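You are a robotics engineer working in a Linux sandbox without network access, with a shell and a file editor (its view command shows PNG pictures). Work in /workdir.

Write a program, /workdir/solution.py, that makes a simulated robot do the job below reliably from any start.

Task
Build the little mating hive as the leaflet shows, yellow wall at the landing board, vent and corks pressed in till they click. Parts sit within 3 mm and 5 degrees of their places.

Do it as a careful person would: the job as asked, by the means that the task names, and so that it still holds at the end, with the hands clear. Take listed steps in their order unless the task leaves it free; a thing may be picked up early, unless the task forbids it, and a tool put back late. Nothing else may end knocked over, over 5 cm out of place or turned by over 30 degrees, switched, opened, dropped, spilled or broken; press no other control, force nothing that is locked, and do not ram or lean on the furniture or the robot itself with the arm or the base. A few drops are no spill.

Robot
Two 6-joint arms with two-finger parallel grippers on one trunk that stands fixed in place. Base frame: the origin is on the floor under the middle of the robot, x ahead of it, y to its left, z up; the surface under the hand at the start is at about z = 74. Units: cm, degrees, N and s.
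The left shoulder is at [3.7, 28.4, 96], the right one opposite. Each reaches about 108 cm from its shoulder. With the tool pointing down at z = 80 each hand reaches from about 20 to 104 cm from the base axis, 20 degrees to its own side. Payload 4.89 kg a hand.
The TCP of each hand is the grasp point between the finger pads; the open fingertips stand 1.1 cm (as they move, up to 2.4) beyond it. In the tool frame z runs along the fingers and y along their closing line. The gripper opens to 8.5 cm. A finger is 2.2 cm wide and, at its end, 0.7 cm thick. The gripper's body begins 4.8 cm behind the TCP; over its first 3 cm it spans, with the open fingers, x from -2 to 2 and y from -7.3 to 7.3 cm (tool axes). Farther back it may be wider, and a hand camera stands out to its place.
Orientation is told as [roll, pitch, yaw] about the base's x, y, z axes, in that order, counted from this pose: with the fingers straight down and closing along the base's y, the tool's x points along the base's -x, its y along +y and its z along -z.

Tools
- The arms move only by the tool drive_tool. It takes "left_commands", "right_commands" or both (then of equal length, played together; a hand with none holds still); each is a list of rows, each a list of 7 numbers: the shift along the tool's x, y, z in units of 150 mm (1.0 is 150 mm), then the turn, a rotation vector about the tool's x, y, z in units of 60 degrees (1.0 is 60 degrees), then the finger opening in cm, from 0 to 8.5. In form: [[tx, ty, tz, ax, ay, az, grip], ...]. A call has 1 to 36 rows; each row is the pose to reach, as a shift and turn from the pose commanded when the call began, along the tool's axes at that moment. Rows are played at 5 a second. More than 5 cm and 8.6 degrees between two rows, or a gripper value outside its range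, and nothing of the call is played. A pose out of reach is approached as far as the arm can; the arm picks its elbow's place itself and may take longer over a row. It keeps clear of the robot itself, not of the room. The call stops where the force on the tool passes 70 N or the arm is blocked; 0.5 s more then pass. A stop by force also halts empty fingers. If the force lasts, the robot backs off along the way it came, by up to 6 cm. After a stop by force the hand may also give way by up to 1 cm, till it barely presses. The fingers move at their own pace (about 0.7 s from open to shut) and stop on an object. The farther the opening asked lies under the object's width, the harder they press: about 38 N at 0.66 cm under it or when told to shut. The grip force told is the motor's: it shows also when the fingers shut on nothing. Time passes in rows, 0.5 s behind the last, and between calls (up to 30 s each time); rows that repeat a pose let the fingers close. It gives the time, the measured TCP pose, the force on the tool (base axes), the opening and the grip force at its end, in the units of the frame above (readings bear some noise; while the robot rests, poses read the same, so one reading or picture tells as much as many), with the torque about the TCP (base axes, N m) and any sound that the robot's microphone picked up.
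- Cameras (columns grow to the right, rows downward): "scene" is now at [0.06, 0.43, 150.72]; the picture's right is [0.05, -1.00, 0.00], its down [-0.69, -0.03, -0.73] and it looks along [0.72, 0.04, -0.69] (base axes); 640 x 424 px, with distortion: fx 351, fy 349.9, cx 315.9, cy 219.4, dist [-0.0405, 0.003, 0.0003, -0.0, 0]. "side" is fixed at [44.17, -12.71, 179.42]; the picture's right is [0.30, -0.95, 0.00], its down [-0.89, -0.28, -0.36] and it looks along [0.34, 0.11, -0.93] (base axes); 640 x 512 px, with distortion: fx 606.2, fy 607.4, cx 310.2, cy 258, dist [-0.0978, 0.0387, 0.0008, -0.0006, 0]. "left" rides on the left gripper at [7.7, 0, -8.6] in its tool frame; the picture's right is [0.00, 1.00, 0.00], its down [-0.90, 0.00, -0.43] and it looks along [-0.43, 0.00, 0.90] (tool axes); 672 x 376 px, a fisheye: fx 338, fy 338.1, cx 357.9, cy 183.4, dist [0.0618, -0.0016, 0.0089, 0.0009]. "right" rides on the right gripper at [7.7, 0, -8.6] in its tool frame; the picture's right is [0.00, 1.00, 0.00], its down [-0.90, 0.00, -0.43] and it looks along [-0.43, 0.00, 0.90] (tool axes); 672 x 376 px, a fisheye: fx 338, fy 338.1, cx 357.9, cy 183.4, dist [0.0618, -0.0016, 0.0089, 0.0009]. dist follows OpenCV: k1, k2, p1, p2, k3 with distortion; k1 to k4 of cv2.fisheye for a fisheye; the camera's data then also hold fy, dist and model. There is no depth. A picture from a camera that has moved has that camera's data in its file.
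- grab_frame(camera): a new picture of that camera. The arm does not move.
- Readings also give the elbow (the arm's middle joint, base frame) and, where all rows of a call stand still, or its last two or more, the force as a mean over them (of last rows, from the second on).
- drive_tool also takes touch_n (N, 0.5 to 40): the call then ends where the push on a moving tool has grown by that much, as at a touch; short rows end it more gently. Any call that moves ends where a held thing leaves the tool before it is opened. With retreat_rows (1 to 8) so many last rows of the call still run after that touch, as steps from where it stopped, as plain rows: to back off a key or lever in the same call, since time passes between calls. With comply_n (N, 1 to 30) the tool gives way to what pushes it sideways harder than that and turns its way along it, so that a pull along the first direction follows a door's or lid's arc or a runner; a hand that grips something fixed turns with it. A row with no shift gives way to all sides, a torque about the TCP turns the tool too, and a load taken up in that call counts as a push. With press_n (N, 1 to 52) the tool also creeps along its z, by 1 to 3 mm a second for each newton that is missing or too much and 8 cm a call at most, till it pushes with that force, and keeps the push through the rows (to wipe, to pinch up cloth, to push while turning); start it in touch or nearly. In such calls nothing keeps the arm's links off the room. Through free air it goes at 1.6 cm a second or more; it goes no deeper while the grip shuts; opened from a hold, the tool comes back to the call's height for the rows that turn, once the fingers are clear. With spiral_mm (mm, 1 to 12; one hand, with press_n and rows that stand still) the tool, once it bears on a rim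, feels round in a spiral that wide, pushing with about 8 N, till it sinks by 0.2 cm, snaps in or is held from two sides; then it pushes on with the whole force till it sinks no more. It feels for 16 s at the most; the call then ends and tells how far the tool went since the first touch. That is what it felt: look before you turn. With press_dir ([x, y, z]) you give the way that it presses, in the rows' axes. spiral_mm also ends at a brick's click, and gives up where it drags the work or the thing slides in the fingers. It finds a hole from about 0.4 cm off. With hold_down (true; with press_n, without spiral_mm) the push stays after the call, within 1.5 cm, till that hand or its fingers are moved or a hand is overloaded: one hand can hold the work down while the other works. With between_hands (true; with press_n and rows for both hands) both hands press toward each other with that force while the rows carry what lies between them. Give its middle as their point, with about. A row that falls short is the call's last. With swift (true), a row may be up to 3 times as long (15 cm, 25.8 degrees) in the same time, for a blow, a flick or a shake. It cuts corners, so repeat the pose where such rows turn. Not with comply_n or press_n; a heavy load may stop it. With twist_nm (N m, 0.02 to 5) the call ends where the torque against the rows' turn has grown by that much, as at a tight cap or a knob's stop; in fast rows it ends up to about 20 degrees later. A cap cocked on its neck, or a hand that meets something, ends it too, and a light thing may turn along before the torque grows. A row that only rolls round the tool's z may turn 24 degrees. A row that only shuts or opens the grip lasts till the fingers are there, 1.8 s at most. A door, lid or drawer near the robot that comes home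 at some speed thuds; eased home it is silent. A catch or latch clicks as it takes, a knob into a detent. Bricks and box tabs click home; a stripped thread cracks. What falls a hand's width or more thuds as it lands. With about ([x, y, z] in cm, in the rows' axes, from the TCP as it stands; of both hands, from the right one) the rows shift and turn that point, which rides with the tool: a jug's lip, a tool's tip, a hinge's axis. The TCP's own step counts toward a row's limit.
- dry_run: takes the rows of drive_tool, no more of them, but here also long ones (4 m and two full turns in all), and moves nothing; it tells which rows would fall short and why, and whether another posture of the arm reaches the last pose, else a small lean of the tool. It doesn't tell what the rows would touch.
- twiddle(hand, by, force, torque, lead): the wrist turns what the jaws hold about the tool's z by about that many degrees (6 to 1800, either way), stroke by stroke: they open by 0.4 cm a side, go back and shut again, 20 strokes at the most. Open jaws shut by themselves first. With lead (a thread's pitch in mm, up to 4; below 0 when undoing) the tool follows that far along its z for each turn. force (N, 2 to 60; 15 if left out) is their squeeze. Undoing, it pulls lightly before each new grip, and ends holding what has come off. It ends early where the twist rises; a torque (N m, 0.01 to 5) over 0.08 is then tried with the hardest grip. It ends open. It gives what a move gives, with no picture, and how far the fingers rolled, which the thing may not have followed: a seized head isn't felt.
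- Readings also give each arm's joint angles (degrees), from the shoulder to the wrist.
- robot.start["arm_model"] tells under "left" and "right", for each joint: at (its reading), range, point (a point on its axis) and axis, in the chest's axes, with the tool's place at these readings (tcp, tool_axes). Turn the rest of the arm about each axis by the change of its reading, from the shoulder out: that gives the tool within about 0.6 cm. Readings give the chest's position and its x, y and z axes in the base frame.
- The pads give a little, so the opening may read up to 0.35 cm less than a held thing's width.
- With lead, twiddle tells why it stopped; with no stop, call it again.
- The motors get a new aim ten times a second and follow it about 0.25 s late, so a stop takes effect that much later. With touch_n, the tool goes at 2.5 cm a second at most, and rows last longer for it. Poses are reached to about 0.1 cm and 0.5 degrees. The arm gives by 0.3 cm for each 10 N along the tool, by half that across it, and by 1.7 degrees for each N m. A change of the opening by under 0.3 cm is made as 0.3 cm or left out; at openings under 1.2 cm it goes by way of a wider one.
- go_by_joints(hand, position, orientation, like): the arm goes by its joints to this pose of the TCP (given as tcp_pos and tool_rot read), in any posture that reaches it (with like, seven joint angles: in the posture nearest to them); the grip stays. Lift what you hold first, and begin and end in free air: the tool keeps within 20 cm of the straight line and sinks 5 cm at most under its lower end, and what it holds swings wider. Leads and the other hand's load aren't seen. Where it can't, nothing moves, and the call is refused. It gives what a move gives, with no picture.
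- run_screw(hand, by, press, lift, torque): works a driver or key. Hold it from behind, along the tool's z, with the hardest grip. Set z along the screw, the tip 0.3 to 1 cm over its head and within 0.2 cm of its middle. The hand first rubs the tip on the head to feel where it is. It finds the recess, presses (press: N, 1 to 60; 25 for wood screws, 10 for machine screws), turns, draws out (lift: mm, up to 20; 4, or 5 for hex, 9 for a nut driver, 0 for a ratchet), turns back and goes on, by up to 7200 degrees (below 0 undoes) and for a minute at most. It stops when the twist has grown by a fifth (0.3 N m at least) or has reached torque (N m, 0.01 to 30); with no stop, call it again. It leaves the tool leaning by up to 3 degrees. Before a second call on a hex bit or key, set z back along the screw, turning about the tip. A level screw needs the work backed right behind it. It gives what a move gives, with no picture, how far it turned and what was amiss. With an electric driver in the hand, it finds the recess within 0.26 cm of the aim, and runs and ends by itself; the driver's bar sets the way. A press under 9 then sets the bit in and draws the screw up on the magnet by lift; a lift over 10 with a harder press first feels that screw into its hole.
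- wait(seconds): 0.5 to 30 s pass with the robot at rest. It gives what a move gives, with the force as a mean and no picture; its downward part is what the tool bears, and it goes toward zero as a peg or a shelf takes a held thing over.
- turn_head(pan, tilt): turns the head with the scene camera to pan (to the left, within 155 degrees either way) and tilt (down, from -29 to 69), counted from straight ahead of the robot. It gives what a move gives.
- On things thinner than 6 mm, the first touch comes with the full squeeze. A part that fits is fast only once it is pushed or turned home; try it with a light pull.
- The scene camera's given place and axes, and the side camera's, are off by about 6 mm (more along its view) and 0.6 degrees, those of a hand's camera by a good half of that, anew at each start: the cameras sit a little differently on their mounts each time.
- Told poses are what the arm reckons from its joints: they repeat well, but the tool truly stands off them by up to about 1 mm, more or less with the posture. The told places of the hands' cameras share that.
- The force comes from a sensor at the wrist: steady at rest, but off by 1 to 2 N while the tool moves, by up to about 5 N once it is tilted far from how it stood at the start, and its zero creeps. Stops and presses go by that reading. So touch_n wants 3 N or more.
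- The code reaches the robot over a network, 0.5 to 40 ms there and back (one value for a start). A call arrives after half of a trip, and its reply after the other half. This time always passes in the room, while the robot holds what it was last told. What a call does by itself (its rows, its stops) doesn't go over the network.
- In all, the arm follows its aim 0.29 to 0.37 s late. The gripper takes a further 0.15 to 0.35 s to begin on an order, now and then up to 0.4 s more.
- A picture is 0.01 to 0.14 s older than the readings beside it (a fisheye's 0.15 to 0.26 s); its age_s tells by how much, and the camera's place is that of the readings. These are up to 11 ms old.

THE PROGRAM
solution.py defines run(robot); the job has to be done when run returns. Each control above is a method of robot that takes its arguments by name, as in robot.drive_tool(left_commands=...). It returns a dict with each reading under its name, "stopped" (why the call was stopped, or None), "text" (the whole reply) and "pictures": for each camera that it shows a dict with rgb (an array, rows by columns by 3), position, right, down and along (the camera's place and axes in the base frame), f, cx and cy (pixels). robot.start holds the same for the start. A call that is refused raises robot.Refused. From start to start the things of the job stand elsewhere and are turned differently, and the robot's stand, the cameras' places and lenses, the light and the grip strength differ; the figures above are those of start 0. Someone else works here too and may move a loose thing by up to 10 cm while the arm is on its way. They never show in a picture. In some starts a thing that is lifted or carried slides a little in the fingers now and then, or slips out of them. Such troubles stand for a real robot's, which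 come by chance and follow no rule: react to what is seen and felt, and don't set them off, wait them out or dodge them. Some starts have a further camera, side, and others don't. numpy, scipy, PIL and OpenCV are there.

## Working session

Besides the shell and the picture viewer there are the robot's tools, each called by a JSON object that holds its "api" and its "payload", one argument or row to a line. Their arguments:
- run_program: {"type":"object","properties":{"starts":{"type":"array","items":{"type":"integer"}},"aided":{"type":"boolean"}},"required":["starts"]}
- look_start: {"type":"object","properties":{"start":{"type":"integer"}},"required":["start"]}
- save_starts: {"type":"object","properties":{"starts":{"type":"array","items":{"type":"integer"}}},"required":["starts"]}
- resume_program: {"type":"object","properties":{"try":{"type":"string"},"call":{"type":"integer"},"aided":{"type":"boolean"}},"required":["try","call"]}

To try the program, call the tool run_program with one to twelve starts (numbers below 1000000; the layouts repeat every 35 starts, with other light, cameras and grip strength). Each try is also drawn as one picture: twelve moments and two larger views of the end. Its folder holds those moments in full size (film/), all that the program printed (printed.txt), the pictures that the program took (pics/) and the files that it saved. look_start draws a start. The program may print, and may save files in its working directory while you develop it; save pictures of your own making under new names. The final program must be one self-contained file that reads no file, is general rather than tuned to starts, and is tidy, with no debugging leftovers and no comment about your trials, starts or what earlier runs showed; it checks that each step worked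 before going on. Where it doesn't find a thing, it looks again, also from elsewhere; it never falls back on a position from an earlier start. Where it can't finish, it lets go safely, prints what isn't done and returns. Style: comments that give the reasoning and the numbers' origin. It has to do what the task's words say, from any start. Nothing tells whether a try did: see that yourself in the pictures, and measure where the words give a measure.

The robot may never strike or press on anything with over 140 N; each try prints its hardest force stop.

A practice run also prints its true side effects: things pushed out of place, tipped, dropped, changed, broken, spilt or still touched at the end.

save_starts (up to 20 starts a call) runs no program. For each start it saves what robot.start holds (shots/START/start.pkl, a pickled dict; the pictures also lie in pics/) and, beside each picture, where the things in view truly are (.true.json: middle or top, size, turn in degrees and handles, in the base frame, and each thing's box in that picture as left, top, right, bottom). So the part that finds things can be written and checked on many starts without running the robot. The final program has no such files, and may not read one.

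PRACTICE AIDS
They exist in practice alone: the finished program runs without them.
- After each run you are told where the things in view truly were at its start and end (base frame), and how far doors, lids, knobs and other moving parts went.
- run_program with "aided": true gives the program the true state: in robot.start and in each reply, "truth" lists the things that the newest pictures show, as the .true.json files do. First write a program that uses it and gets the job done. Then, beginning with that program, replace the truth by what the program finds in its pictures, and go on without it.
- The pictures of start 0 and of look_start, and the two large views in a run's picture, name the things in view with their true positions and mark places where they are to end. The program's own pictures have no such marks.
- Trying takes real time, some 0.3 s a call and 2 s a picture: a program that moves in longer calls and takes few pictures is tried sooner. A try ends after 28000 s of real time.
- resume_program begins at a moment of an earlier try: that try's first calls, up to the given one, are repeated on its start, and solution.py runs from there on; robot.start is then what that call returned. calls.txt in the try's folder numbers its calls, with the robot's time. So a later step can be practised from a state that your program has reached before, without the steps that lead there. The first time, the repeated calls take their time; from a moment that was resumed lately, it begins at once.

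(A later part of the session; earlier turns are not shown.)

```bash
cd /workdir; cat src/70_planning.py
```

```text
# ---------------------------------------------------------------- planning

SIDES = ('left', 'right')
PARKED = {'left': tool(38, 54, 108), 'right': tool(38, -54, 108)}

# How each part is held: its width there, the opening on the way in and on letting go, the lowest
# height that the pads may reach, and the places (x, y) and tool yaws to choose from.  The depths
# follow from the room beside the part in its rack and in the hive.
ACROSS, ALONG, ANY = (0, 180), (90, -90), range(0, 360, 30)
HOLDS = {
    'floor': (2.25, 4.4, 4.4, 10.6, [(x, y) for x in (-10.475, 10.475) for y in (-5.675, 5.675)], ALONG),
    'vent': (1.6, 3.8, 3.0, 1.0, [(0, 0)], ANY),
    'end wall': (1.0, 3.0, 2.6, 6.4, [(0, 0), (-2, 0), (2, 0)], ACROSS),
    'yellow wall': (1.0, 3.0, 2.6, 6.4, [(0, 0), (-3.5, 0), (3.5, 0)], ACROSS),
    'white wall': (1.0, 3.0, 2.6, 6.4, [(0, 0), (-3.5, 0), (3.5, 0)], ACROSS),
    'gate': (5.4, 7.0, 6.2, 3.7, [(0, 0)], ALONG),
    'feeder': (1.0, 2.4, 1.8, 8.2, [(0, 0)], ACROSS),
    'excluder': (0.6, 2.8, 1.3, 8.35, [(0, 0), (-2, 0), (2, 0)], ACROSS),
    'frame': (1.7, 2.6, 2.1, 7.4, [(0, 0), (-2, 0), (2, 0)], ACROSS),
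    'crown board': (1.6, 3.8, 3.0, 0.85, [(0, 0), (0, -2.5), (0, 2.5)], ALONG),
    'cork': (3.0, 5.2, 4.2, 0.72, [(0, 0)], ANY),
    'roof': (1.7, 3.9, 3.2, 3.95, [(0, 0), (-2, 0), (2, 0)], ACROSS),
}
# Where the fingers have no room at the very end, a part that is guided by then is let go a little early.
DROPS = {'frame': (0, 0.25, 0.5), 'excluder': (0, 0.25, 0.5), 'gate': (0, 0.6, 1.2, 1.8)}


class Grip:
    """A way to hold a part: the tool's pose in the part's frame, and the openings that go with it."""

    def __init__(self, pose, width, opening, release, cost):
        self.pose, self.width, self.opening, self.release, self.cost = pose, width, opening, release, cost


@functools.cache
def grips(name):
    """All ways to hold a part.  A tilt about the closing line lengthens the reach, but upright is best."""
    width, opening, release, lowest, places, yaws = HOLDS[name]
    found = []
    for (x, y), yaw, tilt in itertools.product(places, yaws, (17,) if name == 'gate' else (0, 15, -15, 30, -30, 45, -45)):
        tips = tool(x, y, lowest + 1.1 * abs(np.sin(np.radians(tilt))), yaw, tilt)
        if name == 'gate':
            # No finger fits between gate and wall: the pads take its edges, flush with its inner face.
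            tips = tips @ frame(x=1.1 - 0.13)
        pose = tips @ frame(z=-fingertip(width))
        body = np.array(hand_boxes(opening)[2:])
        if clearance(solids(pose, body), solids(np.eye(4), SHAPES[name].boxes)) > 0.02:
            off_middle = 0 if name == 'floor' else np.hypot(x, y)
            found.append(Grip(pose, width, opening, release, (tilt / 20) ** 2 + 0.3 * off_middle))
    return found


def turns(name):
    """The turns about the vertical that leave a part the same."""
    yaws = ANY if SHAPES[name].round else (0,) if name in ('floor', 'yellow wall', 'white wall') else ACROSS
    return np.array([frame(yaw=yaw) for yaw in yaws])


def strain(side, poses, height):
    """A cost for reaching poses and the ones so much higher: 0 when easy, infinite when out of reach."""
    spare = np.minimum(spare_reach(side, poses), spare_reach(side, raised(poses, height)))
    return np.where(spare > 0, np.maximum(0, 1 - spare / 4), np.inf)


def lift_for(part):
    """How far a part has to rise straight up to be out of its rack."""
    return max(3.0, RACKS[part.name][0][1][2] + 1.3) if part.name in RACKS else 3.0


def hover_for(name, seat):
    """How far over its seat a part is lined up."""
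    return ENTRIES[name][0] + 1.6 - seat[2, 3]


def hand_room(side, pose, gap, obstacles, height):
    """The least room round a hand that comes straight down to a pose from so much higher."""
    return min(clearance(arm_solids(side, raised(pose, step), gap), obstacles) for step in np.linspace(0, height, 4))


class Plan:
    """Which arm takes a part how, and where the part ends."""

    def __init__(self, side, grip, turn, drop, cost):
        self.side, self.grip, self.turn, self.drop, self.cost = side, grip, turn, drop, cost


def takings(part, obstacles):
    """The arms and grips with which a part can be taken where it stands, with their costs."""
    options = []
    for side, grip in itertools.product(SIDES, grips(part.name)):
        pose = part.pose @ grip.pose
        cost = grip.cost + strain(side, pose, max(lift_for(part), 5.0))
        if cost < np.inf:
            room = hand_room(side, pose, grip.opening, obstacles, 6.0)
            if room > 0.08:
                options.append((cost + max(0, 0.5 - room), side, grip))
    return options


def plans(part, target, hover, obstacles, options=None):
    """Ways to bring a part to a target, the best first."""
    variants, ranked = turns(part.name), []
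    for cost, side, grip in takings(part, obstacles) if options is None else options:
        ends = target @ variants @ grip.pose
        swing = 1 - ends[:, :3, 1] @ (part.pose @ grip.pose)[:3, 1]
        costs = cost + strain(side, ends, hover + 1) + 0.1 * swing + abs(posture(side, ends)[1]) / 600
        ranked += [(total, side, grip, turn) for total, turn in zip(costs, variants) if total < np.inf]
    ranked.sort(key=lambda option: option[0])
    for batch in range(0, len(ranked), 60):
        found = []
        for cost, side, grip, turn in ranked[batch:batch + 60]:
            for drop in DROPS.get(part.name, (0,)):
                room = hand_room(side, raised(target @ turn @ grip.pose, drop), grip.release, obstacles, hover)
                if room > 0.06:
                    found.append(Plan(side, grip, turn, drop, cost + max(0, 0.5 - room)))
                    break
        yield from sorted(found, key=lambda plan: plan.cost)


def route(side, start, goal, gap, load, obstacles, margin=1.3):
    """Rows from one pose to another that keep the hand and its load (solids in the tool frame) clear, or None.

    The way leads straight up, across and straight down; the longer ones rise higher and pull in
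    toward the shoulder, where the arm has more room to turn.
    """
    def room(pose):
        carried = np.hstack([carry(pose, load[:, :3]), load[:, 3:6], (load[:, 6:].reshape(-1, 3) @ pose[:3, :3].T).reshape(-1, 9)])
        return clearance(joined([arm_solids(side, pose, gap), carried]), obstacles, margin + 0.1)

    def corners(pose, height, pull):
        rises = [rise for rise in np.linspace(0, height - pose[2, 3], 12) if spare_reach(side, raised(pose, rise)) > 0]
        inward = unit(SHOULDER[:2] * [1, 1 if side == 'left' else -1] - pose[:2, 3])
        return [pose, raised(pose, max(rises, default=0)), shifted(pose, [*(pull * inward), height - pose[2, 3]])]

    @functools.cache
    def passable(first, second, need):
        poses = np.array(line(side, np.reshape(first, (4, 4)), np.reshape(second, (4, 4)), 2.0))
        return spare_reach(side, poses).min() > -0.5 and all(room(pose) > need for pose in poses)

    needs = [min(margin, room(start) - 0.1), margin, margin, margin, min(margin, room(goal) - 0.1)]
    pulls = (0, 7, 16, 28)
    for rise, one, other in sorted(itertools.product((0, 2, 4, 7, 10, 14, 19), pulls, pulls),
                                   key=lambda way: 2 * way[0] + way[1] + way[2]):
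        height = max(start[2, 3], goal[2, 3]) + rise
        points = corners(start, height, one) + corners(goal, height, other)[::-1]
        legs = [(first, second, need) for first, second, need in zip(points, points[1:], needs)
                if norm(between(first, second)) > 1e-3]
        if all(passable(tuple(first.ravel()), tuple(second.ravel()), need) for first, second, need in legs):
            return [pose for first, second, _ in legs for pose in line(side, first, second, 4.0) + [second]]
    return None


def footprint(rows):
    """Points 1 cm apart over the outlines of some solids, seen from above."""
    outlines = []
    for row in rows:
        ticks = [np.linspace(-half, half, int(2 * half) + 2) for half in row[3:6]]
        outlines.append(row[:3] + np.stack(np.meshgrid(*ticks), -1).reshape(-1, 3) @ row[6:].reshape(3, 3))
    return np.unique(np.vstack([np.zeros((0, 3)), *outlines])[:, :2].round(1), axis=0)


def distances(poses, shape, rows):
    """For each of many standing poses of a shape, how far it keeps from some solids, seen from above."""
    if not len(rows):
        return np.full(len(poses), np.inf)
    own = footprint(solids(np.eye(4), shape.boxes))
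    points = own @ poses[:, :2, :2].transpose(0, 2, 1) + poses[:, None, :2, 3]
    return KDTree(footprint(rows)).query(points, distance_upper_bound=20)[0].min(1)


MOVABLE = ('vent', 'cork', 'feeder')        # small things that may be set aside and stand safely anywhere
ELBOW_ROOM = 4.0                            # so far a small thing must stand from others for the hand to take it


def building_sites(bench):
    """Places for the floor from which every part can be reached, best first, each with the parts in its way.

    The racks lie within the right arm's reach and the covers within the left one's, and the floor
    mostly stands too far out for both; so it is moved to where the two arms' reaches overlap.
    """
    floor = bench.named('floor')[0]
    sites = np.array([floor.pose] + [frame(x, y, TABLE, yaw) for yaw in (-90, -80, -100, 0, 90, 180)
                                     for x in np.arange(55, 90, 1.0) for y in np.arange(-40, 40, 1.5)])
    plate = np.array([[x, y, 0, 1] for x in (-11.6, 11.6) for y in (-6.8, 6.8)])
    edge = bench.room((sites @ plate.T).transpose(0, 2, 1)).min(1)
    sites, edge = sites[edge > 0.9], edge[edge > 0.9]
    loose = [part for part in bench.parts if part.name in MOVABLE]
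    apart = distances(sites, floor.shape, joined([bench.standing([floor, *loose]), bench.foreign]))
    # The hand is 15 cm wide where it takes the gate by its edges.
    usable = (apart > 1.0) & (distances(sites, floor.shape, joined([part.solids() for part in bench.named('gate')])) > 5.5)
    sites, cost = sites[usable], (np.maximum(0, 2.5 - edge) + np.maximum(0, 2.5 - apart))[usable] / 2
    in_way = np.array([distances(sites, floor.shape, part.solids()) < ELBOW_ROOM for part in loose]).reshape(len(loose), -1)
    cost += 1.5 * in_way.sum(0)

    def easiest(options, targets, hover):
        return np.min([np.full(len(sites), np.inf)] + [(cost + strain(side, ends @ grip.pose, hover + 1))
                                                       for cost, side, grip in options for ends in targets], 0)

    moved = norm(sites[:, :2, 3] - floor.pose[:2, 3]) + abs(wrap(heading(sites) - heading(floor.pose))) / 5
    cost += np.where(moved > 0, 1 + moved / 40 + easiest(takings(floor, bench.obstacles([floor])), [sites], 10), 0)
    built = floor.shape
    options = {part: takings(part, bench.obstacles([part, floor, *loose])) for part in bench.parts if part is not floor}
    for name, seat in STEPS:
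        hive, hover = solids(np.eye(4), built.boxes), hover_for(name, seat)

        @functools.cache
        def fitting(grip):
            return [seat @ turn for turn in turns(name)[::3 if SHAPES[name].round else 1]
                    if clearance(solids(raised(seat @ turn @ grip.pose, max(DROPS.get(name, (0,)))), hand_boxes(grip.release)), hive) > 0.06]

        for part in bench.named(name):
            best = np.min([np.full(len(sites), np.inf)] + [easiest([option], [sites @ end for end in fitting(option[2])], hover)
                                                           for option in options[part]], 0)
            # A small thing can be passed from one arm to the other by way of the table.
            cost += (np.minimum(best, 3) if name in MOVABLE else best) / len(bench.named(name))
        built = built.plus(SHAPES[name], seat)
    for index in np.argsort(cost)[:np.isfinite(cost).sum()]:
        yield sites[index], [part for part, blocks in zip(loose, in_way[:, index]) if blocks], cost[index]


def spare_places(bench, part, keep_clear=joined([]), sides=SIDES):
    """Free places on the table to set a part down, best first: near, roomy and in reach of the given arms."""
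    places = np.array([frame(x, y, TABLE, yaw) for yaw in ((0,) if part.shape.round else (0, 90, 180, -90))
                       for x in np.arange(55, 92, 1.5) for y in np.arange(-60, 70, 1.5)])
    corners = np.array([[x, y, 0, 1] for x, y in itertools.product(*zip(part.shape.low[:2], part.shape.high[:2]))])
    places = places[bench.room((places @ corners.T).transpose(0, 2, 1)).min(1) > 2]
    apart = distances(places, part.shape, joined([bench.standing([part]), bench.foreign, keep_clear]))
    cost = norm(places[:, :2, 3] - part.home[:2, 3]) / 30 + np.where(apart > ELBOW_ROOM - 1, np.maximum(0, 7 - apart), np.inf)
    strains = np.array([strain(side, places @ tool(0, 0, part.shape.high[2] + 2), 6) for side in sides])
    cost += strains.min(0) + 2 * np.minimum(strains.max(0), 1.5)
    return places[np.argsort(cost)[:np.isfinite(cost).sum()]]
```

```bash
cd /workdir; sed -n 1,250p src/80_job.py
```

```text
# ---------------------------------------------------------------- the job

# Where the hand cameras look from (x, y, tool yaw, tilt): first over the whole table from 42 cm up,
# then, if a part is still missing, from the sides into the gaps between the tall parts.
OUTLOOKS = {'left': [(56, 22, 0, 5), (70, 22, 0, 12), (70, 52, 0, 12), (56, 52, 0, 5)],
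            'right': [(56, -8, 0, 5), (70, -8, 0, 12), (70, -38, 0, 12), (56, -38, 0, 5)]}
SIDE_LOOKS = {'left': [(80, 45, -70, 5), (78, 22, -50, 10), (78, 30, 50, 10)],
              'right': [(80, -42, 70, 5), (78, -20, 50, 10), (78, -30, -50, 10)]}
NEARBY = 0.6, 0.6, 0.06, 0.1, 0.1           # how far a standing thing may be off its last measure, but for its yaw
GUIDES = {'gate': ['yellow wall'], 'excluder': ['yellow wall', 'white wall'], 'frame': ['yellow wall', 'white wall']}
SNAP_FITS = 'vent', 'cork'
SNAP_FORCE = 50                             # push fits take up to 45 N
# The steps by which an end that bears is slid across its slot: as wide as the slots' play, to 3 mm either way.
PROBES = 0.1 * np.diff([0, 1, -1, -2, 0, 2, 3, 1, -1, -3, -1, 1, 0])


def level(pose, height):
    return frame(*pose[:2, 3], height, heading(pose))


class Builder:
    def __init__(self, robot):
        self.robot = robot
        self.arms = {side: Arm(robot, side) for side in SIDES}
        self.bench = Bench()
        self.hive, self.built = None, 0
        self.astray = []                    # parts that are not where they were thought to be

    # ------------------------------------------------------------ moving about

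    def held(self, arm):
        return next((part for part in self.bench.parts if part.arm is arm), None)

    def way(self, arm, goal, gap):
        others = [arm_solids(other.side, other.aim, other.gap) for other in self.arms.values() if other is not arm]
        load = self.held(arm).solids() if self.held(arm) else joined([])
        return route(arm.side, arm.aim, goal, gap, load, joined([self.bench.obstacles(), *others]))

    def travel(self, arm, goal, opening=None):
        gap = max(arm.gap, opening or 0)
        for _ in range(4):                  # the fingers open only where they have room
            if gap > arm.gap + 0.3 and clearance(arm_solids(arm.side, arm.aim, gap), self.bench.obstacles()) < 0.5:
                arm.rise(2.5)
        rows = self.way(arm, goal, gap)
        if rows is None:
            raise Trouble('no free way for the %s arm' % arm.side)
        arm.sweep(rows + [goal], opening)

    def park(self, arm):
        if norm(between(arm.aim, PARKED[arm.side])) > 1:
            self.travel(arm, PARKED[arm.side])

    def use(self, side):
        """Gives the table to one arm."""
        self.park(self.arms['left' if side == 'right' else 'right'])
        return self.arms[side]

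    # ------------------------------------------------------------ looking

    def look(self, arm):
        return View(arm, self.robot.grab_frame(camera=arm.side)['pictures'][arm.side])

    def look_from(self, outlooks):
        views = []
        for side, spots in outlooks.items():
            for x, y, yaw, tilt in spots:
                arm, pose = self.use(side), tool(x, y, TABLE + 42, yaw, tilt) @ frame(*-EYE)
                if spare_reach(side, pose) > 0 and self.way(arm, pose, 8.5) is not None:
                    self.travel(arm, pose, 8.5)
                    views.append(self.look(arm))
        return views

    def look_round(self, point):
        """Views of one place from several sides, by the arm that stands nearer to it."""
        side = 'left' if point[1] > 0 else 'right'
        # With a tilt of 5 degrees the camera looks at what lies 24 cm ahead of it.
        spots = [(*carry(frame(*point, yaw=yaw), [-ahead, 0, 0])[:2], yaw, 5)
                 for yaw, ahead in ((0, 30), (-45, 20), (45, 20), (0, 10))]
        return self.look_from({side: spots})

    def survey(self):
        self.bench = Bench()
        views, fingers = self.look_from(OUTLOOKS), []
        for arm in self.arms.values():
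            own = [view for view in views if view.arm is arm]
            if not own:
                raise Trouble('the %s arm cannot look over the table' % arm.side)
            arm.cast = find_cast(own)
            fingers.append(find_mount(arm, own))
        self.bench.take_stock(views, fingers)
        if self.bench.missing():
            self.bench.take_stock(views + self.look_from(SIDE_LOOKS), fingers)
        if self.bench.missing():
            raise Trouble('not found: ' + ', '.join(self.bench.missing()))
        self.hive = self.bench.named('floor')[0]

    def sight(self, views, part, spread=None):
        """Corrects a standing part's pose by pictures.  False if it doesn't show there; then the pose stays.

        A wide search finds some edges anywhere, so it has to find more of them than a fit on the spot.
        """
        before = part.pose
        part.pose = level(before, before[2, 3])
        locate(views, part, doubt(*NEARBY, 0.1 if part.shape.round else 3) if spread is None else spread, self.bench.scenery)
        TRACE('sight', self, views[0], part, before)
        seen = part.support > (0.3 if norm(between(before, part.pose)[:2]) < 0.3 else 0.42)
        part.pose = level(part.pose, before[2, 3]) if seen else before
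        return seen

    def confirm(self, view, part, spread=None):
        if not self.sight([view], part, spread):
            self.astray.append(part)
            raise Trouble('the %s is not where it should be' % part.name)

    def refind(self, part, views, area):
        """Looks for a part in the hive, in its rack and on the table.  True if it shows."""
        places = [self.hive.pose @ STEPS[self.built][1]] if self.built < len(STEPS) and STEPS[self.built][0] == part.name else []
        places += [part.home] if part.name in RACKS else []
        found = []
        for place in places:
            there = Part(part.name, place)
            fit(views, {there: doubt(0.2, 0.1, 0.03, 0.3, 0.3, 0.5)}, self.bench.scenery, reaches=(4, 2.5, 1.5))
            TRACE('tried', self, part.name, place[:3, 3], there.support, there.hits)
            there.pose = level(there.pose, place[2, 3])
            found += [there] if there.support > 0.4 else []
        chart = self.bench.chart(views, area)
        for rest in resting_poses(part.name):
            there = self.bench.find(part.name, part.shape, chart, rest)
            TRACE('found', self, part.name, rest[2], there and (there.pose[:3, 3], there.support, there.hits))
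            found += [there] if there else []
        if found:
            part.pose = max(found, key=lambda there: there.support * there.hits ** 0.5).pose
        return bool(found)

    def search(self, part):
        """Finds a part that was moved or has fallen: round its last place first, then all over the table."""
        if part in self.bench.parts:
            self.bench.parts.remove(part)
        point = part.pose[:2, 3]
        views = self.look_round(point)
        TRACE('views', self, views, part)
        reach = 13 + norm(part.shape.high[:2])
        if not (views and self.refind(part, views, (np.maximum(point - reach, AREA[0]), np.minimum(point + reach, AREA[1])))
                or self.refind(part, views + self.look_from(OUTLOOKS), AREA)):
            raise Trouble('cannot find the ' + part.name)
        self.bench.parts.append(part)
        self.astray.remove(part)

    def recheck(self):
        """After a trouble of unknown cause: looks whether everything still stands where it stood."""
        views = self.look_from(OUTLOOKS)
        for part in list(self.bench.parts):
            if part.name not in RACKS and not self.sight(views, part):
                self.bench.parts.remove(part)
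                self.refind(part, views, AREA)
                self.bench.parts.append(part)
        self.bench.map_table(self.bench.chart(views))

    # ------------------------------------------------------------ taking a part

    def plan(self, part, target, hover):
        """The best way to bring a part to a target for which there is also a free route, or None."""
        obstacles = self.bench.obstacles([part])
        for plan in itertools.islice(plans(part, target, hover, obstacles), 12):
            start = raised(part.pose @ plan.grip.pose, lift_for(part))
            goal = raised(target @ plan.turn @ plan.grip.pose, hover)
            if route(plan.side, start, goal, plan.grip.width, solids(inverse(plan.grip.pose), part.shape.boxes), obstacles):
                return plan
        return None

    def take(self, part, plan):
        """Takes a part as planned and lifts it clear."""
        arm, grip = self.use(plan.side), plan.grip
        TRACE('plan', self, part, plan)
        self.travel(arm, raised(part.pose @ grip.pose, 5), grip.opening)
        for _ in range(2):
            self.confirm(self.look(arm), part)
            pose = part.pose @ grip.pose
            arm.line_up(raised(pose, 5))
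            if arm.move(pose, step=0.5, touch_n=4):
                if arm.grasp(grip.width):
                    part.arm, part.grip, part.home, part.pose = arm, grip, part.pose, inverse(grip.pose)
                    arm.rise(lift_for(part))
                    return arm
                arm.release(grip.opening)
            arm.rise(pose[2, 3] + 5 - arm.aim[2, 3])
        self.astray.append(part)
        raise Trouble('could not take the ' + part.name)

    def check_hold(self, view, part):
        """Measures how the part lies between the pads.  It can slide and turn only in their plane.

        A wall is seen edge on, which tells little about its depth and less about its turn; so a slide
        downward, and then any slide, is believed only if it explains the picture clearly better.
        """
        pads_plane = inverse(part.pose)
        before = part.pose

        def scenery(seen_in, _):
            return self.bench.scenery(seen_in, part)

        slipped, turned = copy.copy(part), copy.copy(part)
        slipped.pose = before @ frame(z=-0.9)
        fit([view], {part: doubt(0.08, 0.03, 0.04, 0.15, 0.3, 0.15, about=pads_plane)}, scenery)
        locate([view], slipped, doubt(0.15, 0.03, 0.8, 0.15, 0.5, 0.15, about=level(pads_plane, pads_plane[2, 3])), scenery)
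        locate([view], turned, doubt(0.7, 0.03, 1.2, 0.15, 7, 0.15, about=pads_plane), scenery)
        TRACE('sight', self, view, part, before)
        TRACE('slipped', self, slipped.support, between(before, slipped.pose), 'turned', turned.support, between(before, turned.pose))
        if slipped.support > 1.15 * part.support and between(before, slipped.pose)[2] < -0.15:
            part.pose, part.support = slipped.pose, slipped.support
        if turned.support > max(1.5 * part.support, 0.4):
            part.pose, part.support = turned.pose, turned.support

    # ------------------------------------------------------------ setting a part down

    def lower(self, arm, goal):
        """Goes straight down to the goal, slowly at the end.  Gives the height over it at which the hand was stopped."""
        rows, height = [], arm.aim[2, 3] - goal[2, 3]
        while height > -0.6:
            height -= 0.12 if height < 1.2 else 0.4
            rows.append(raised(goal, height))
        arm.play(rows, touch_n=3)
        arm.aim = raised(goal, arm.aim[2, 3] - goal[2, 3])
        return arm.pose[2, 3] - goal[2, 3]

    def feel_in(self, arm, seat, entries, drop=0):
        """Lowers the held part into its seat, or to the drop's height over it.  True if it got there.

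        The slots have no lead-in and half a millimetre of play, and a long part turns between the pads
        under 3 N at its end.  So at the entries it goes down in small steps and reads the force at rest.
        Where it bears, the torque tells on which end; that end is slid to and fro across its slot
        and drawn off the slot's far side, until the push is gone.
        """
        part = self.held(arm)
        half, inward = part.shape.high[0], -1 if part.name == 'roof' else 1
        levels, end = [*entries, 0], drop or -0.6
        height = (arm.aim @ part.pose)[2, 3] - seat[2, 3]
        along, across, tries, wary = 0.0, np.zeros(2), np.zeros(2, int), 0

        def pose(over):
            return seat @ frame(along, across.mean(), over, np.degrees((across[1] - across[0]) / (2 * half))) @ inverse(part.pose)

        def load():
            arm.move(pose(height), rest=5)
            return np.r_[arm.force @ seat[:3, :3], 100 * arm.torque @ seat[:3, :3]]

        free = load()
        while height > end:
```

```bash
cd /workdir; sed -n 251,500p src/80_job.py; cat dev/trace.py dev/sum.py dev/rep.py dev/build.py
```

```text
            clear_to = max([entry + 0.4 for entry in levels if entry - 0.5 < height] + [end])
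            if height - clear_to > 0.2 and wary <= 0:
                # Once both ends are well in their slots, only friction can hold the part back.
                depth = min([entry - height for entry in levels if entry > height], default=-1)
                clear_to = max(clear_to, height - 2.2) if 0 < depth < 2.5 else clear_to
                if arm.move(pose(clear_to), step=0.4, touch_n=3 if depth < 2.5 else 10):
                    height = clear_to
                else:
                    height, wary = (arm.pose @ part.pose)[2, 3] - seat[2, 3], 4
                    TRACE('touched', self, height)
                continue
            height, wary = height - 0.15, wary - 1
            while (felt := load() - free)[2] > max(1.6, 14 / half):
                spot = (((arm.pose @ part.pose)[2, 3] - arm.pose[2, 3]) * felt[0] - felt[4]) / felt[2] / half
                TRACE('bears', self, height, felt, spot, along, across)
                if height < max(0.5, drop + 0.15):
                    return True
                ends = np.array([spot < 0.3, spot > -0.3])
                if tries[ends].max() == len(PROBES):
                    return False
                across[ends] += PROBES[tries[ends].max()]
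                tries[ends] = tries[ends].max() + 1
                if height > levels[0] - 2.5:
                    along = np.clip(along + inward * 0.05 * (int(ends[0]) - int(ends[1])), -0.45, 0.45)
                wary = 4
        return drop > 0

    def press_in(self, arm, goal):
        """Lowers a round part into its hole and presses it home.  True if it got into the hole."""
        arm.heard.clear()
        down = (goal[:3, :3].T @ [0, 0, -1]).tolist()
        # The plug is 0.6 cm long, and the catch takes 0.2 cm before its end.
        if self.lower(arm, goal) > 0.4:
            arm.play([arm.aim] * 3, press_n=12, press_dir=down, spiral_mm=5)
        TRACE('lowered', self, arm.pose[2, 3] - goal[2, 3])
        if arm.pose[2, 3] - goal[2, 3] > 0.45 and 'snap' not in arm.heard:
            return False
        arm.play([arm.aim] * 12, press_n=SNAP_FORCE, press_dir=down)
        TRACE('pressed', self, arm.pose[2, 3] - goal[2, 3], arm.force, arm.heard)
        return True

    def press_on(self, part):
        """Presses on top of a part with the shut fingers.  True if it clicks."""
        _, side, grip = min(takings(part, self.bench.obstacles([part])), key=lambda option: option[0], default=(0, None, None))
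        if not side:
            raise Trouble('cannot reach the %s to press it' % part.name)
        # A tilted hand presses with the lower edge of its fingertips.
        arm, pose = self.use(side), part.pose @ grip.pose
        pose[:3, 3] = carry(part.pose, [0, 0, part.shape.high[2]])
        pose = pose @ frame(x=np.sign(pose[2, 0].round(1)) * 1.0, z=-fingertip(0))
        self.travel(arm, raised(pose, 3), 0)
        arm.heard.clear()
        self.lower(arm, pose)
        arm.play([arm.aim] * 15, press_n=SNAP_FORCE + 2, press_dir=(pose[:3, :3].T @ [0, 0, -1]).tolist())
        arm.rise(5)
        return 'snap' in arm.heard

    def let_go(self, arm, place):
        part = self.held(arm)
        arm.release(part.grip.release)
        part.arm, part.pose = None, level(arm.pose @ part.pose, place[2, 3])
        arm.rise(5)

    def put(self, arm, place):
        """Sets the held part on the table, or into its rack."""
        part = self.held(arm)
        entry = RACKS[part.name][0][1][2] if part.name in RACKS and place[2, 3] > TABLE + 0.2 else 0
        self.travel(arm, raised(place, max(3, entry + 1.6)) @ inverse(part.pose))
        self.check_hold(self.look(arm), part)
        goal = place @ inverse(part.pose)
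        arm.line_up(raised(goal, max(3, entry + 1.6)))
        if not (self.feel_in(arm, place, [entry]) if entry else self.lower(arm, goal) < 0.8):
            arm.rise(3)
            raise Trouble('cannot set the %s down' % part.name)
        self.let_go(arm, place)
        self.confirm(self.look(arm), part)

    def shift(self, part, places):
        """Moves a part to the first of some free places on the table to which it can be brought."""
        for place in places:
            plan = self.plan(part, place, 3.0)
            if plan:
                return self.put(self.take(part, plan), place @ plan.turn)
        raise Trouble('no room to move the %s to' % part.name)

    # ------------------------------------------------------------ building

    def site_floor(self):
        """Step 1: sets the floor down where every part can be brought to it."""
        for site, in_way, _ in itertools.islice(building_sites(self.bench), 0, 200, 10):
            TRACE('site', self, site, in_way)
            plate = solids(site, self.hive.shape.boxes)
            if in_way or np.allclose(site, self.hive.pose) or self.plan(self.hive, site, 3.0):
                for part in in_way:
                    self.shift(part, spare_places(self.bench, part, plate)[:60:4])
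                return np.allclose(site, self.hive.pose) or self.shift(self.hive, [site])
        raise Trouble('no place for the hive within reach')

    def seat_pose(self, view, name, seat):
        """Where the seat is now.  Notches and rails go with their walls, which have 1 mm of play lengthwise."""
        slides = []
        for guide in GUIDES.get(name, []):
            nominal = self.hive.pose @ dict(STEPS)[guide]
            wall = Part(guide, nominal)
            fit([view], {wall: doubt(0.1, 0.03, 0.02, 0.1, 0.05, 0.1)}, self.bench.scenery, reaches=(3, 2, 1.5))
            slides.append(between(nominal, wall.pose)[:2])
        if not slides:
            return self.hive.pose @ seat
        skew = np.degrees((slides[0][0] - slides[-1][0]) / 11.4)
        return self.hive.pose @ shifted(seat, [*np.mean(slides, 0), 0]) @ frame(yaw=skew)

    def off_seat(self, part, seat):
        """How far a part is from a seat in the hive, as a share of the 3 mm and 5 degrees that are allowed."""
        errors = [between(self.hive.pose @ seat @ turn, part.pose) for turn in turns(part.name)]
        return min(max(norm(error[:3]) / 0.35, norm(error[3:5 if part.shape.round else 6]) / 5) for error in errors)

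    def bring(self, part, seat):
        """Takes a part for its seat; if no arm reaches both, one arm first sets it down for the other."""
        # The gate is lined up a little off the wall, which it would scrape on its way down.
        target = self.hive.pose @ frame(y=-0.7 if part.name == 'gate' else 0) @ seat
        hover = hover_for(part.name, seat)
        plan = self.plan(part, target, hover)
        if not plan:
            def onward(place):
                return any(plans(Part(part.name, place), target, hover, self.bench.obstacles([part])))

            self.shift(part, filter(onward, spare_places(self.bench, part)[:200:4]))
            plan = self.plan(part, target, hover)
        if not plan:
            raise Trouble('no grip reaches both the %s and its place' % part.name)
        return self.take(part, plan), plan, raised(target @ plan.turn, hover)

    def insert(self, part, seat):
        arm, plan, over = self.bring(part, seat)
        hover = hover_for(part.name, seat)
        for _ in range(3):
            self.travel(arm, over @ inverse(part.pose))
            view = self.look(arm)
            self.check_hold(view, part)
            if part.name != 'roof':         # the roof hides the hive, so the last measure has to do
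                self.confirm(view, self.hive)
            place = self.seat_pose(view, part.name, seat) @ plan.turn
            goal = place @ inverse(part.pose)
            arm.line_up(raised(goal, hover))
            if (self.press_in(arm, goal) if part.name in SNAP_FITS else
                    self.feel_in(arm, place, [entry - seat[2, 3] for entry in ENTRIES[part.name]], plan.drop)):
                break
            arm.rise(goal[2, 3] + hover - arm.aim[2, 3])
        else:
            raise Trouble('the %s does not go in' % part.name)
        part.clicked = 'snap' in arm.heard
        self.let_go(arm, place)
        view = self.look(arm)
        self.confirm(view, self.hive)
        if part.name in SNAP_FITS and part.clicked:
            part.pose = self.hive.pose @ seat
        else:
            part.pose = self.hive.pose @ seat @ plan.turn
            self.confirm(view, part, doubt(0.4, 0.15, 0.03, 0.3, 0.3, 1))

    def build_in(self):
        """Does the leaflet's next step."""
        name, seat = STEPS[self.built]
        part = min(self.bench.named(name), key=lambda part: norm(between(self.hive.pose @ seat, part.pose)[:3]))
        if self.off_seat(part, seat) > 1:
            self.insert(part, seat)
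        TRACE('off seat', self, self.off_seat(part, seat))
        if self.off_seat(part, seat) > 1:
            raise Trouble('the %s sits off its place' % name)
        if name in SNAP_FITS and not part.clicked and not self.press_on(part):
            raise Trouble('the %s does not click' % name)
        self.bench.parts.remove(part)
        self.hive.shape = self.hive.shape.plus(part.shape, seat)
        self.built += 1

    # ------------------------------------------------------------ after a trouble

    def empty_hands(self):
        """Puts back what a hand still holds: where it came from or, failing that, on the table."""
        for arm in self.arms.values():
            part = self.held(arm)
            if part and arm.holding:
                try:
                    self.put(arm, part.home)
                except Trouble:
                    places = (place for place in spare_places(self.bench, part, sides=[arm.side])[:60:4]
                              if self.way(arm, raised(place, 3) @ inverse(part.pose), arm.gap))
                    if not arm.holding or (place := next(places, None)) is None:
                        raise
                    self.put(arm, place)
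            elif part:
                part.arm, part.pose = None, arm.pose @ part.pose
                self.bench.parts.remove(part)
                self.astray.append(part)

    def persist(self, step):
        """Does a step.  After a trouble it frees the hands, finds out how things stand and tries again."""
        for attempt in range(5):
            try:
                if attempt and self.hive:
                    self.empty_hands()
                    if not self.astray:
                        self.recheck()
                    for part in list(self.astray):
                        self.search(part)
                return step()
            except Trouble as trouble:
                print(trouble)
                TRACE('TROUBLE', self, trouble)
        raise Trouble('gave up')

    def finish(self):
        self.empty_hands()
        for arm in self.arms.values():
            self.park(arm)

    def build(self):
        if not self.hive:
            self.persist(self.survey)
            self.persist(self.site_floor)
        while self.built < len(STEPS):
            TRACE('step', self, self.built, STEPS[self.built][0])
            self.persist(self.build_in)


def run(robot):
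    builder = Builder(robot)
    try:
        builder.build()
    except Trouble:
        print('Not built in:', ', '.join(name for name, _ in STEPS[builder.built:]))
    for _ in range(3):
        try:
            return builder.finish()
        except Trouble as trouble:
            print(trouble)
import time as _time, pickle as _pickle, traceback as _tb, io as _io
np.set_printoptions(suppress=True,linewidth=200,precision=2)
LOG=[]; _N=[0]; _T0=_time.time(); _CALLS=[0]; _TRUTH=[None]
def _w(*a):
    with open('log.txt','a') as f: print('%3d'%_CALLS[0],*a,file=f)
def _p(T): return '(%.2f %.2f %.2f y%.1f)'%(*T[:3,3],heading(T))
_CL=('Builder','Arm','Bench','Part','Shape','View','Grip','Plan')
class _P(_pickle.Pickler):
    def persistent_id(s,o):
        if isinstance(o,type) and o.__name__ in _CL: return ('class',o.__name__)
        if isinstance(o,_Robot): return ('robot',)
        if isinstance(o,Shape):
            for k,v in SHAPES.items():
                if v is o: return ('shape',k)
        if isinstance(o,np.ndarray) and o.ndim==3 and o.shape[0]>300 and o.shape[2]==3 and o.shape[1]>300:
            return ('png',cv2.imencode('.png',o)[1].tobytes()) if o.dtype==np.uint8 else ('none',)
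def _load(f,robot=None):
    class U(_pickle.Unpickler):
        def persistent_load(s,p):
            return {'class':lambda:globals()[p[1]],'robot':lambda:robot,'shape':lambda:SHAPES[p[1]],'none':lambda:None,
                    'png':lambda:cv2.imdecode(np.frombuffer(p[1],np.uint8),1)}[p[0]]()
    return U(open(f,'rb')).load()
def _dump(o,f):
    with open(f,'wb') as h: _P(h).dump(o)
_NAMES={'floor':'hive floor','yellow wall':'yellow front wall','white wall':'white long wall','end wall':'end wall','frame':'comb frame','excluder':'queen excluder','feeder':'feeder tub','gate':'entrance gate','crown board':'crown board','roof':'hive roof','vent':'vent insert','cork':'cork stopper'}
def _truth(name,T):
    th=_TRUTH[0]
    if not th: return ''
    th=th['things'] if isinstance(th,dict) else th
    sh=SHAPES[name]; c=carry(T,(sh.low+sh.high)/2)
    if name=='floor': c=carry(T,[0,-1.5,6.9])
    ts=[t for t in th if t.get('name')==_NAMES[name]]
    if not ts: return 'no truth'
    t=min(ts,key=lambda t:norm(np.array(t['centre'])-c))
    return 'TRUE-est %s yaw %.1f tilt %s (est %.1f) z %s'%(T[:3,:3].T@(np.array(t['centre'])-c),(t['yaw']-heading(T)+45)%90-45,t.get('tilt'),np.degrees(np.arccos(min(1,T[2,2]))),t['foot_top_z'])
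def TRACE(kind,B,*a):
    if kind=='sight':
        view,part,before=a; _N[0]+=1
        _w('  sight#%d'%_CALLS[0],part.name,'held' if part.arm else '','sup %.2f hits %d'%(part.support,part.hits),between(before,part.pose),_truth(part.name,part.seen_from(view)))
        _dump((B,view,part,before),'v%03d_%s.pkl'%(_CALLS[0],part.name.replace(' ','_')))
    elif kind=='views': _dump((B,*a),'views%03d.pkl'%_CALLS[0])
    elif kind=='step': _dump(B,'ck%03d.pkl'%_CALLS[0]); _w('STEP',*a,'t=%.0f'%(_time.time()-_T0))
    elif kind=='plan':
        part,plan=a; g=plan.grip.pose
        _w('PLAN',part.name,_p(part.pose),plan.side,'grip',g[:3,3],'tilt %.0f'%np.degrees(np.arcsin(g[2,0])),'drop',plan.drop,'cost %.1f'%plan.cost)
    elif kind=='site': _w('SITE',_p(a[0]),[p.name for p in a[1]],[x.mount for x in B.arms.values()])
    elif kind=='text': _w('  ',[l for l in a[0].text.split('\n') if not any(k in l for k in('tcp_pos','joint','elbow','chest','head','torque','rot')) and not l.startswith('left_' if a[0].side=='right' else 'right_')])
    else: _w('  ',kind,*[round(float(x),2) if isinstance(x,(float,np.floating)) else x for x in a])
class _Robot:
    def __init__(s,r): s.r=r; s.start=r.start; s.Refused=r.Refused
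    def __getattr__(s,k):
        def call(**kw):
            _CALLS[0]+=1; out=getattr(s.r,k)(**kw)
            if out.get('truth'): _TRUTH[0]=out['truth']
            with open('replies.txt','a') as f: print(_CALLS[0],k,{a:(len(b) if 'commands' in a else b) for a,b in kw.items()},out['text'].replace('\n',' | '),file=f)
            snd=[l for l in out['text'].split('\n') if any(w in l.lower() for w in('sound','click','thud','heard'))]
            if snd: _w('   SOUND',[x[:160] for x in snd])
            if out.get('stopped') and 'changed by' not in str(out['stopped']): _w('   STOP',out['stopped'])
            return out
        return call
_run=run; _Builder=Builder
def run(robot):
    global Builder
    robot=_Robot(robot)
    if RESUME:
        B=_load(RESUME,robot); _CALLS[0]=int(RESUME[-7:-4]) if RESUME[-8]=='k' else int(RESUME[-8:-4])
        _Builder.__new__=lambda cls,*a: B if a and a[0] is robot else object.__new__(cls)
        _Builder.__init__=lambda s,r: None
    try: _run(robot)
    except Exception: _w(_tb.format_exc()); print(_tb.format_exc()[-600:])
    _w('END t=%.0f'%(_time.time()-_T0))
import sys,glob,re
for d in sorted(glob.glob('/workdir/runs/%s_*'%sys.argv[1]),key=lambda d:int(d.split('start')[-1].split('_')[0])):
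    try: L=open(d+'/log.txt').read().split('\n')
    except FileNotFoundError: print(d,'no log'); continue
    print('==',d.split('/')[-1],[l for l in L if 'STEP' in l][-1:],L[-2])
    step=''; nb=0; last=''
    for l in L:
        if 'STEP' in l: 
            if nb>5: print('    many probes',step,nb)
            step=' '.join(l.split()[2:-1]); nb=0
        if 'PLAN' in l: last=l.split('PLAN')[1].split('(')[0]
        if 'bears' in l: nb+=1
        if any(k in l for k in('TROUBLE','Traceback','Error','thud','found','tried','NOTE')) or ('STOP' in l): print('  ',last,re.sub(r' +',' ',l)[:170])
        m=re.search(r'off seat ([\d.]+)',l)
        if m and float(m[1])>.7: print('  ',step,l.strip())
import sys,re
run,a,b=sys.argv[1],int(sys.argv[2]),int(sys.argv[3]); side=sys.argv[4] if len(sys.argv)>4 else None
for l in open(f'/workdir/runs/{run}/replies.txt'):
    m=re.match(r'(\d+) ',l)
    if not m or not a<=int(m[1])<=b: continue
    s=side or ('left' if 'left' in l.split('time_s')[0] else 'right')
    g=lambda k:(re.search(k+r': (\[[^\]]*\]|[\d.]+)',l) or [0,''])[1]
    print(l.split(' time_s')[0].strip().replace('drive_tool ','').replace('_commands','')[:60],g('time_s'),g(s+'_tcp_pos'),g(s+'_tool_rot'),'F',g(s+'_contact_force'),g(s+'_mean force'),'T',g(s+'_wrist_torque'),g(s+'_finger_gap'),g(s+'_grasp_force'),l.split('head pan')[-1].split('|',1)[-1].strip()[:150] if 'head pan' in l else '')
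"""dev: concatenates src/*.py (and optionally dev tails; a .pkl argument is a checkpoint to resume) into solution.py"""
import sys,glob,os
def source(*args):
    ck=[os.path.abspath(a) for a in args if a.endswith('.pkl')]; tails=[a for a in args if a.endswith('.py')]
    s=''.join(open(f).read() for f in sorted(glob.glob('/workdir/src/*.py')))
    if tails: return s+'\n\nRESUME=%r\n'%(ck[0] if ck else None)+''.join('\n\n'+open(t).read() for t in tails)
    return ''.join(l for l in s.splitlines(True) if not l.strip().startswith(('TRACE(','LOG.append(')))
if __name__=='__main__':
    s=source(*sys.argv[1:]); compile(s,'solution.py','exec'); open('/workdir/solution.py','w').write(s); print(len(s.splitlines()),'lines')
```

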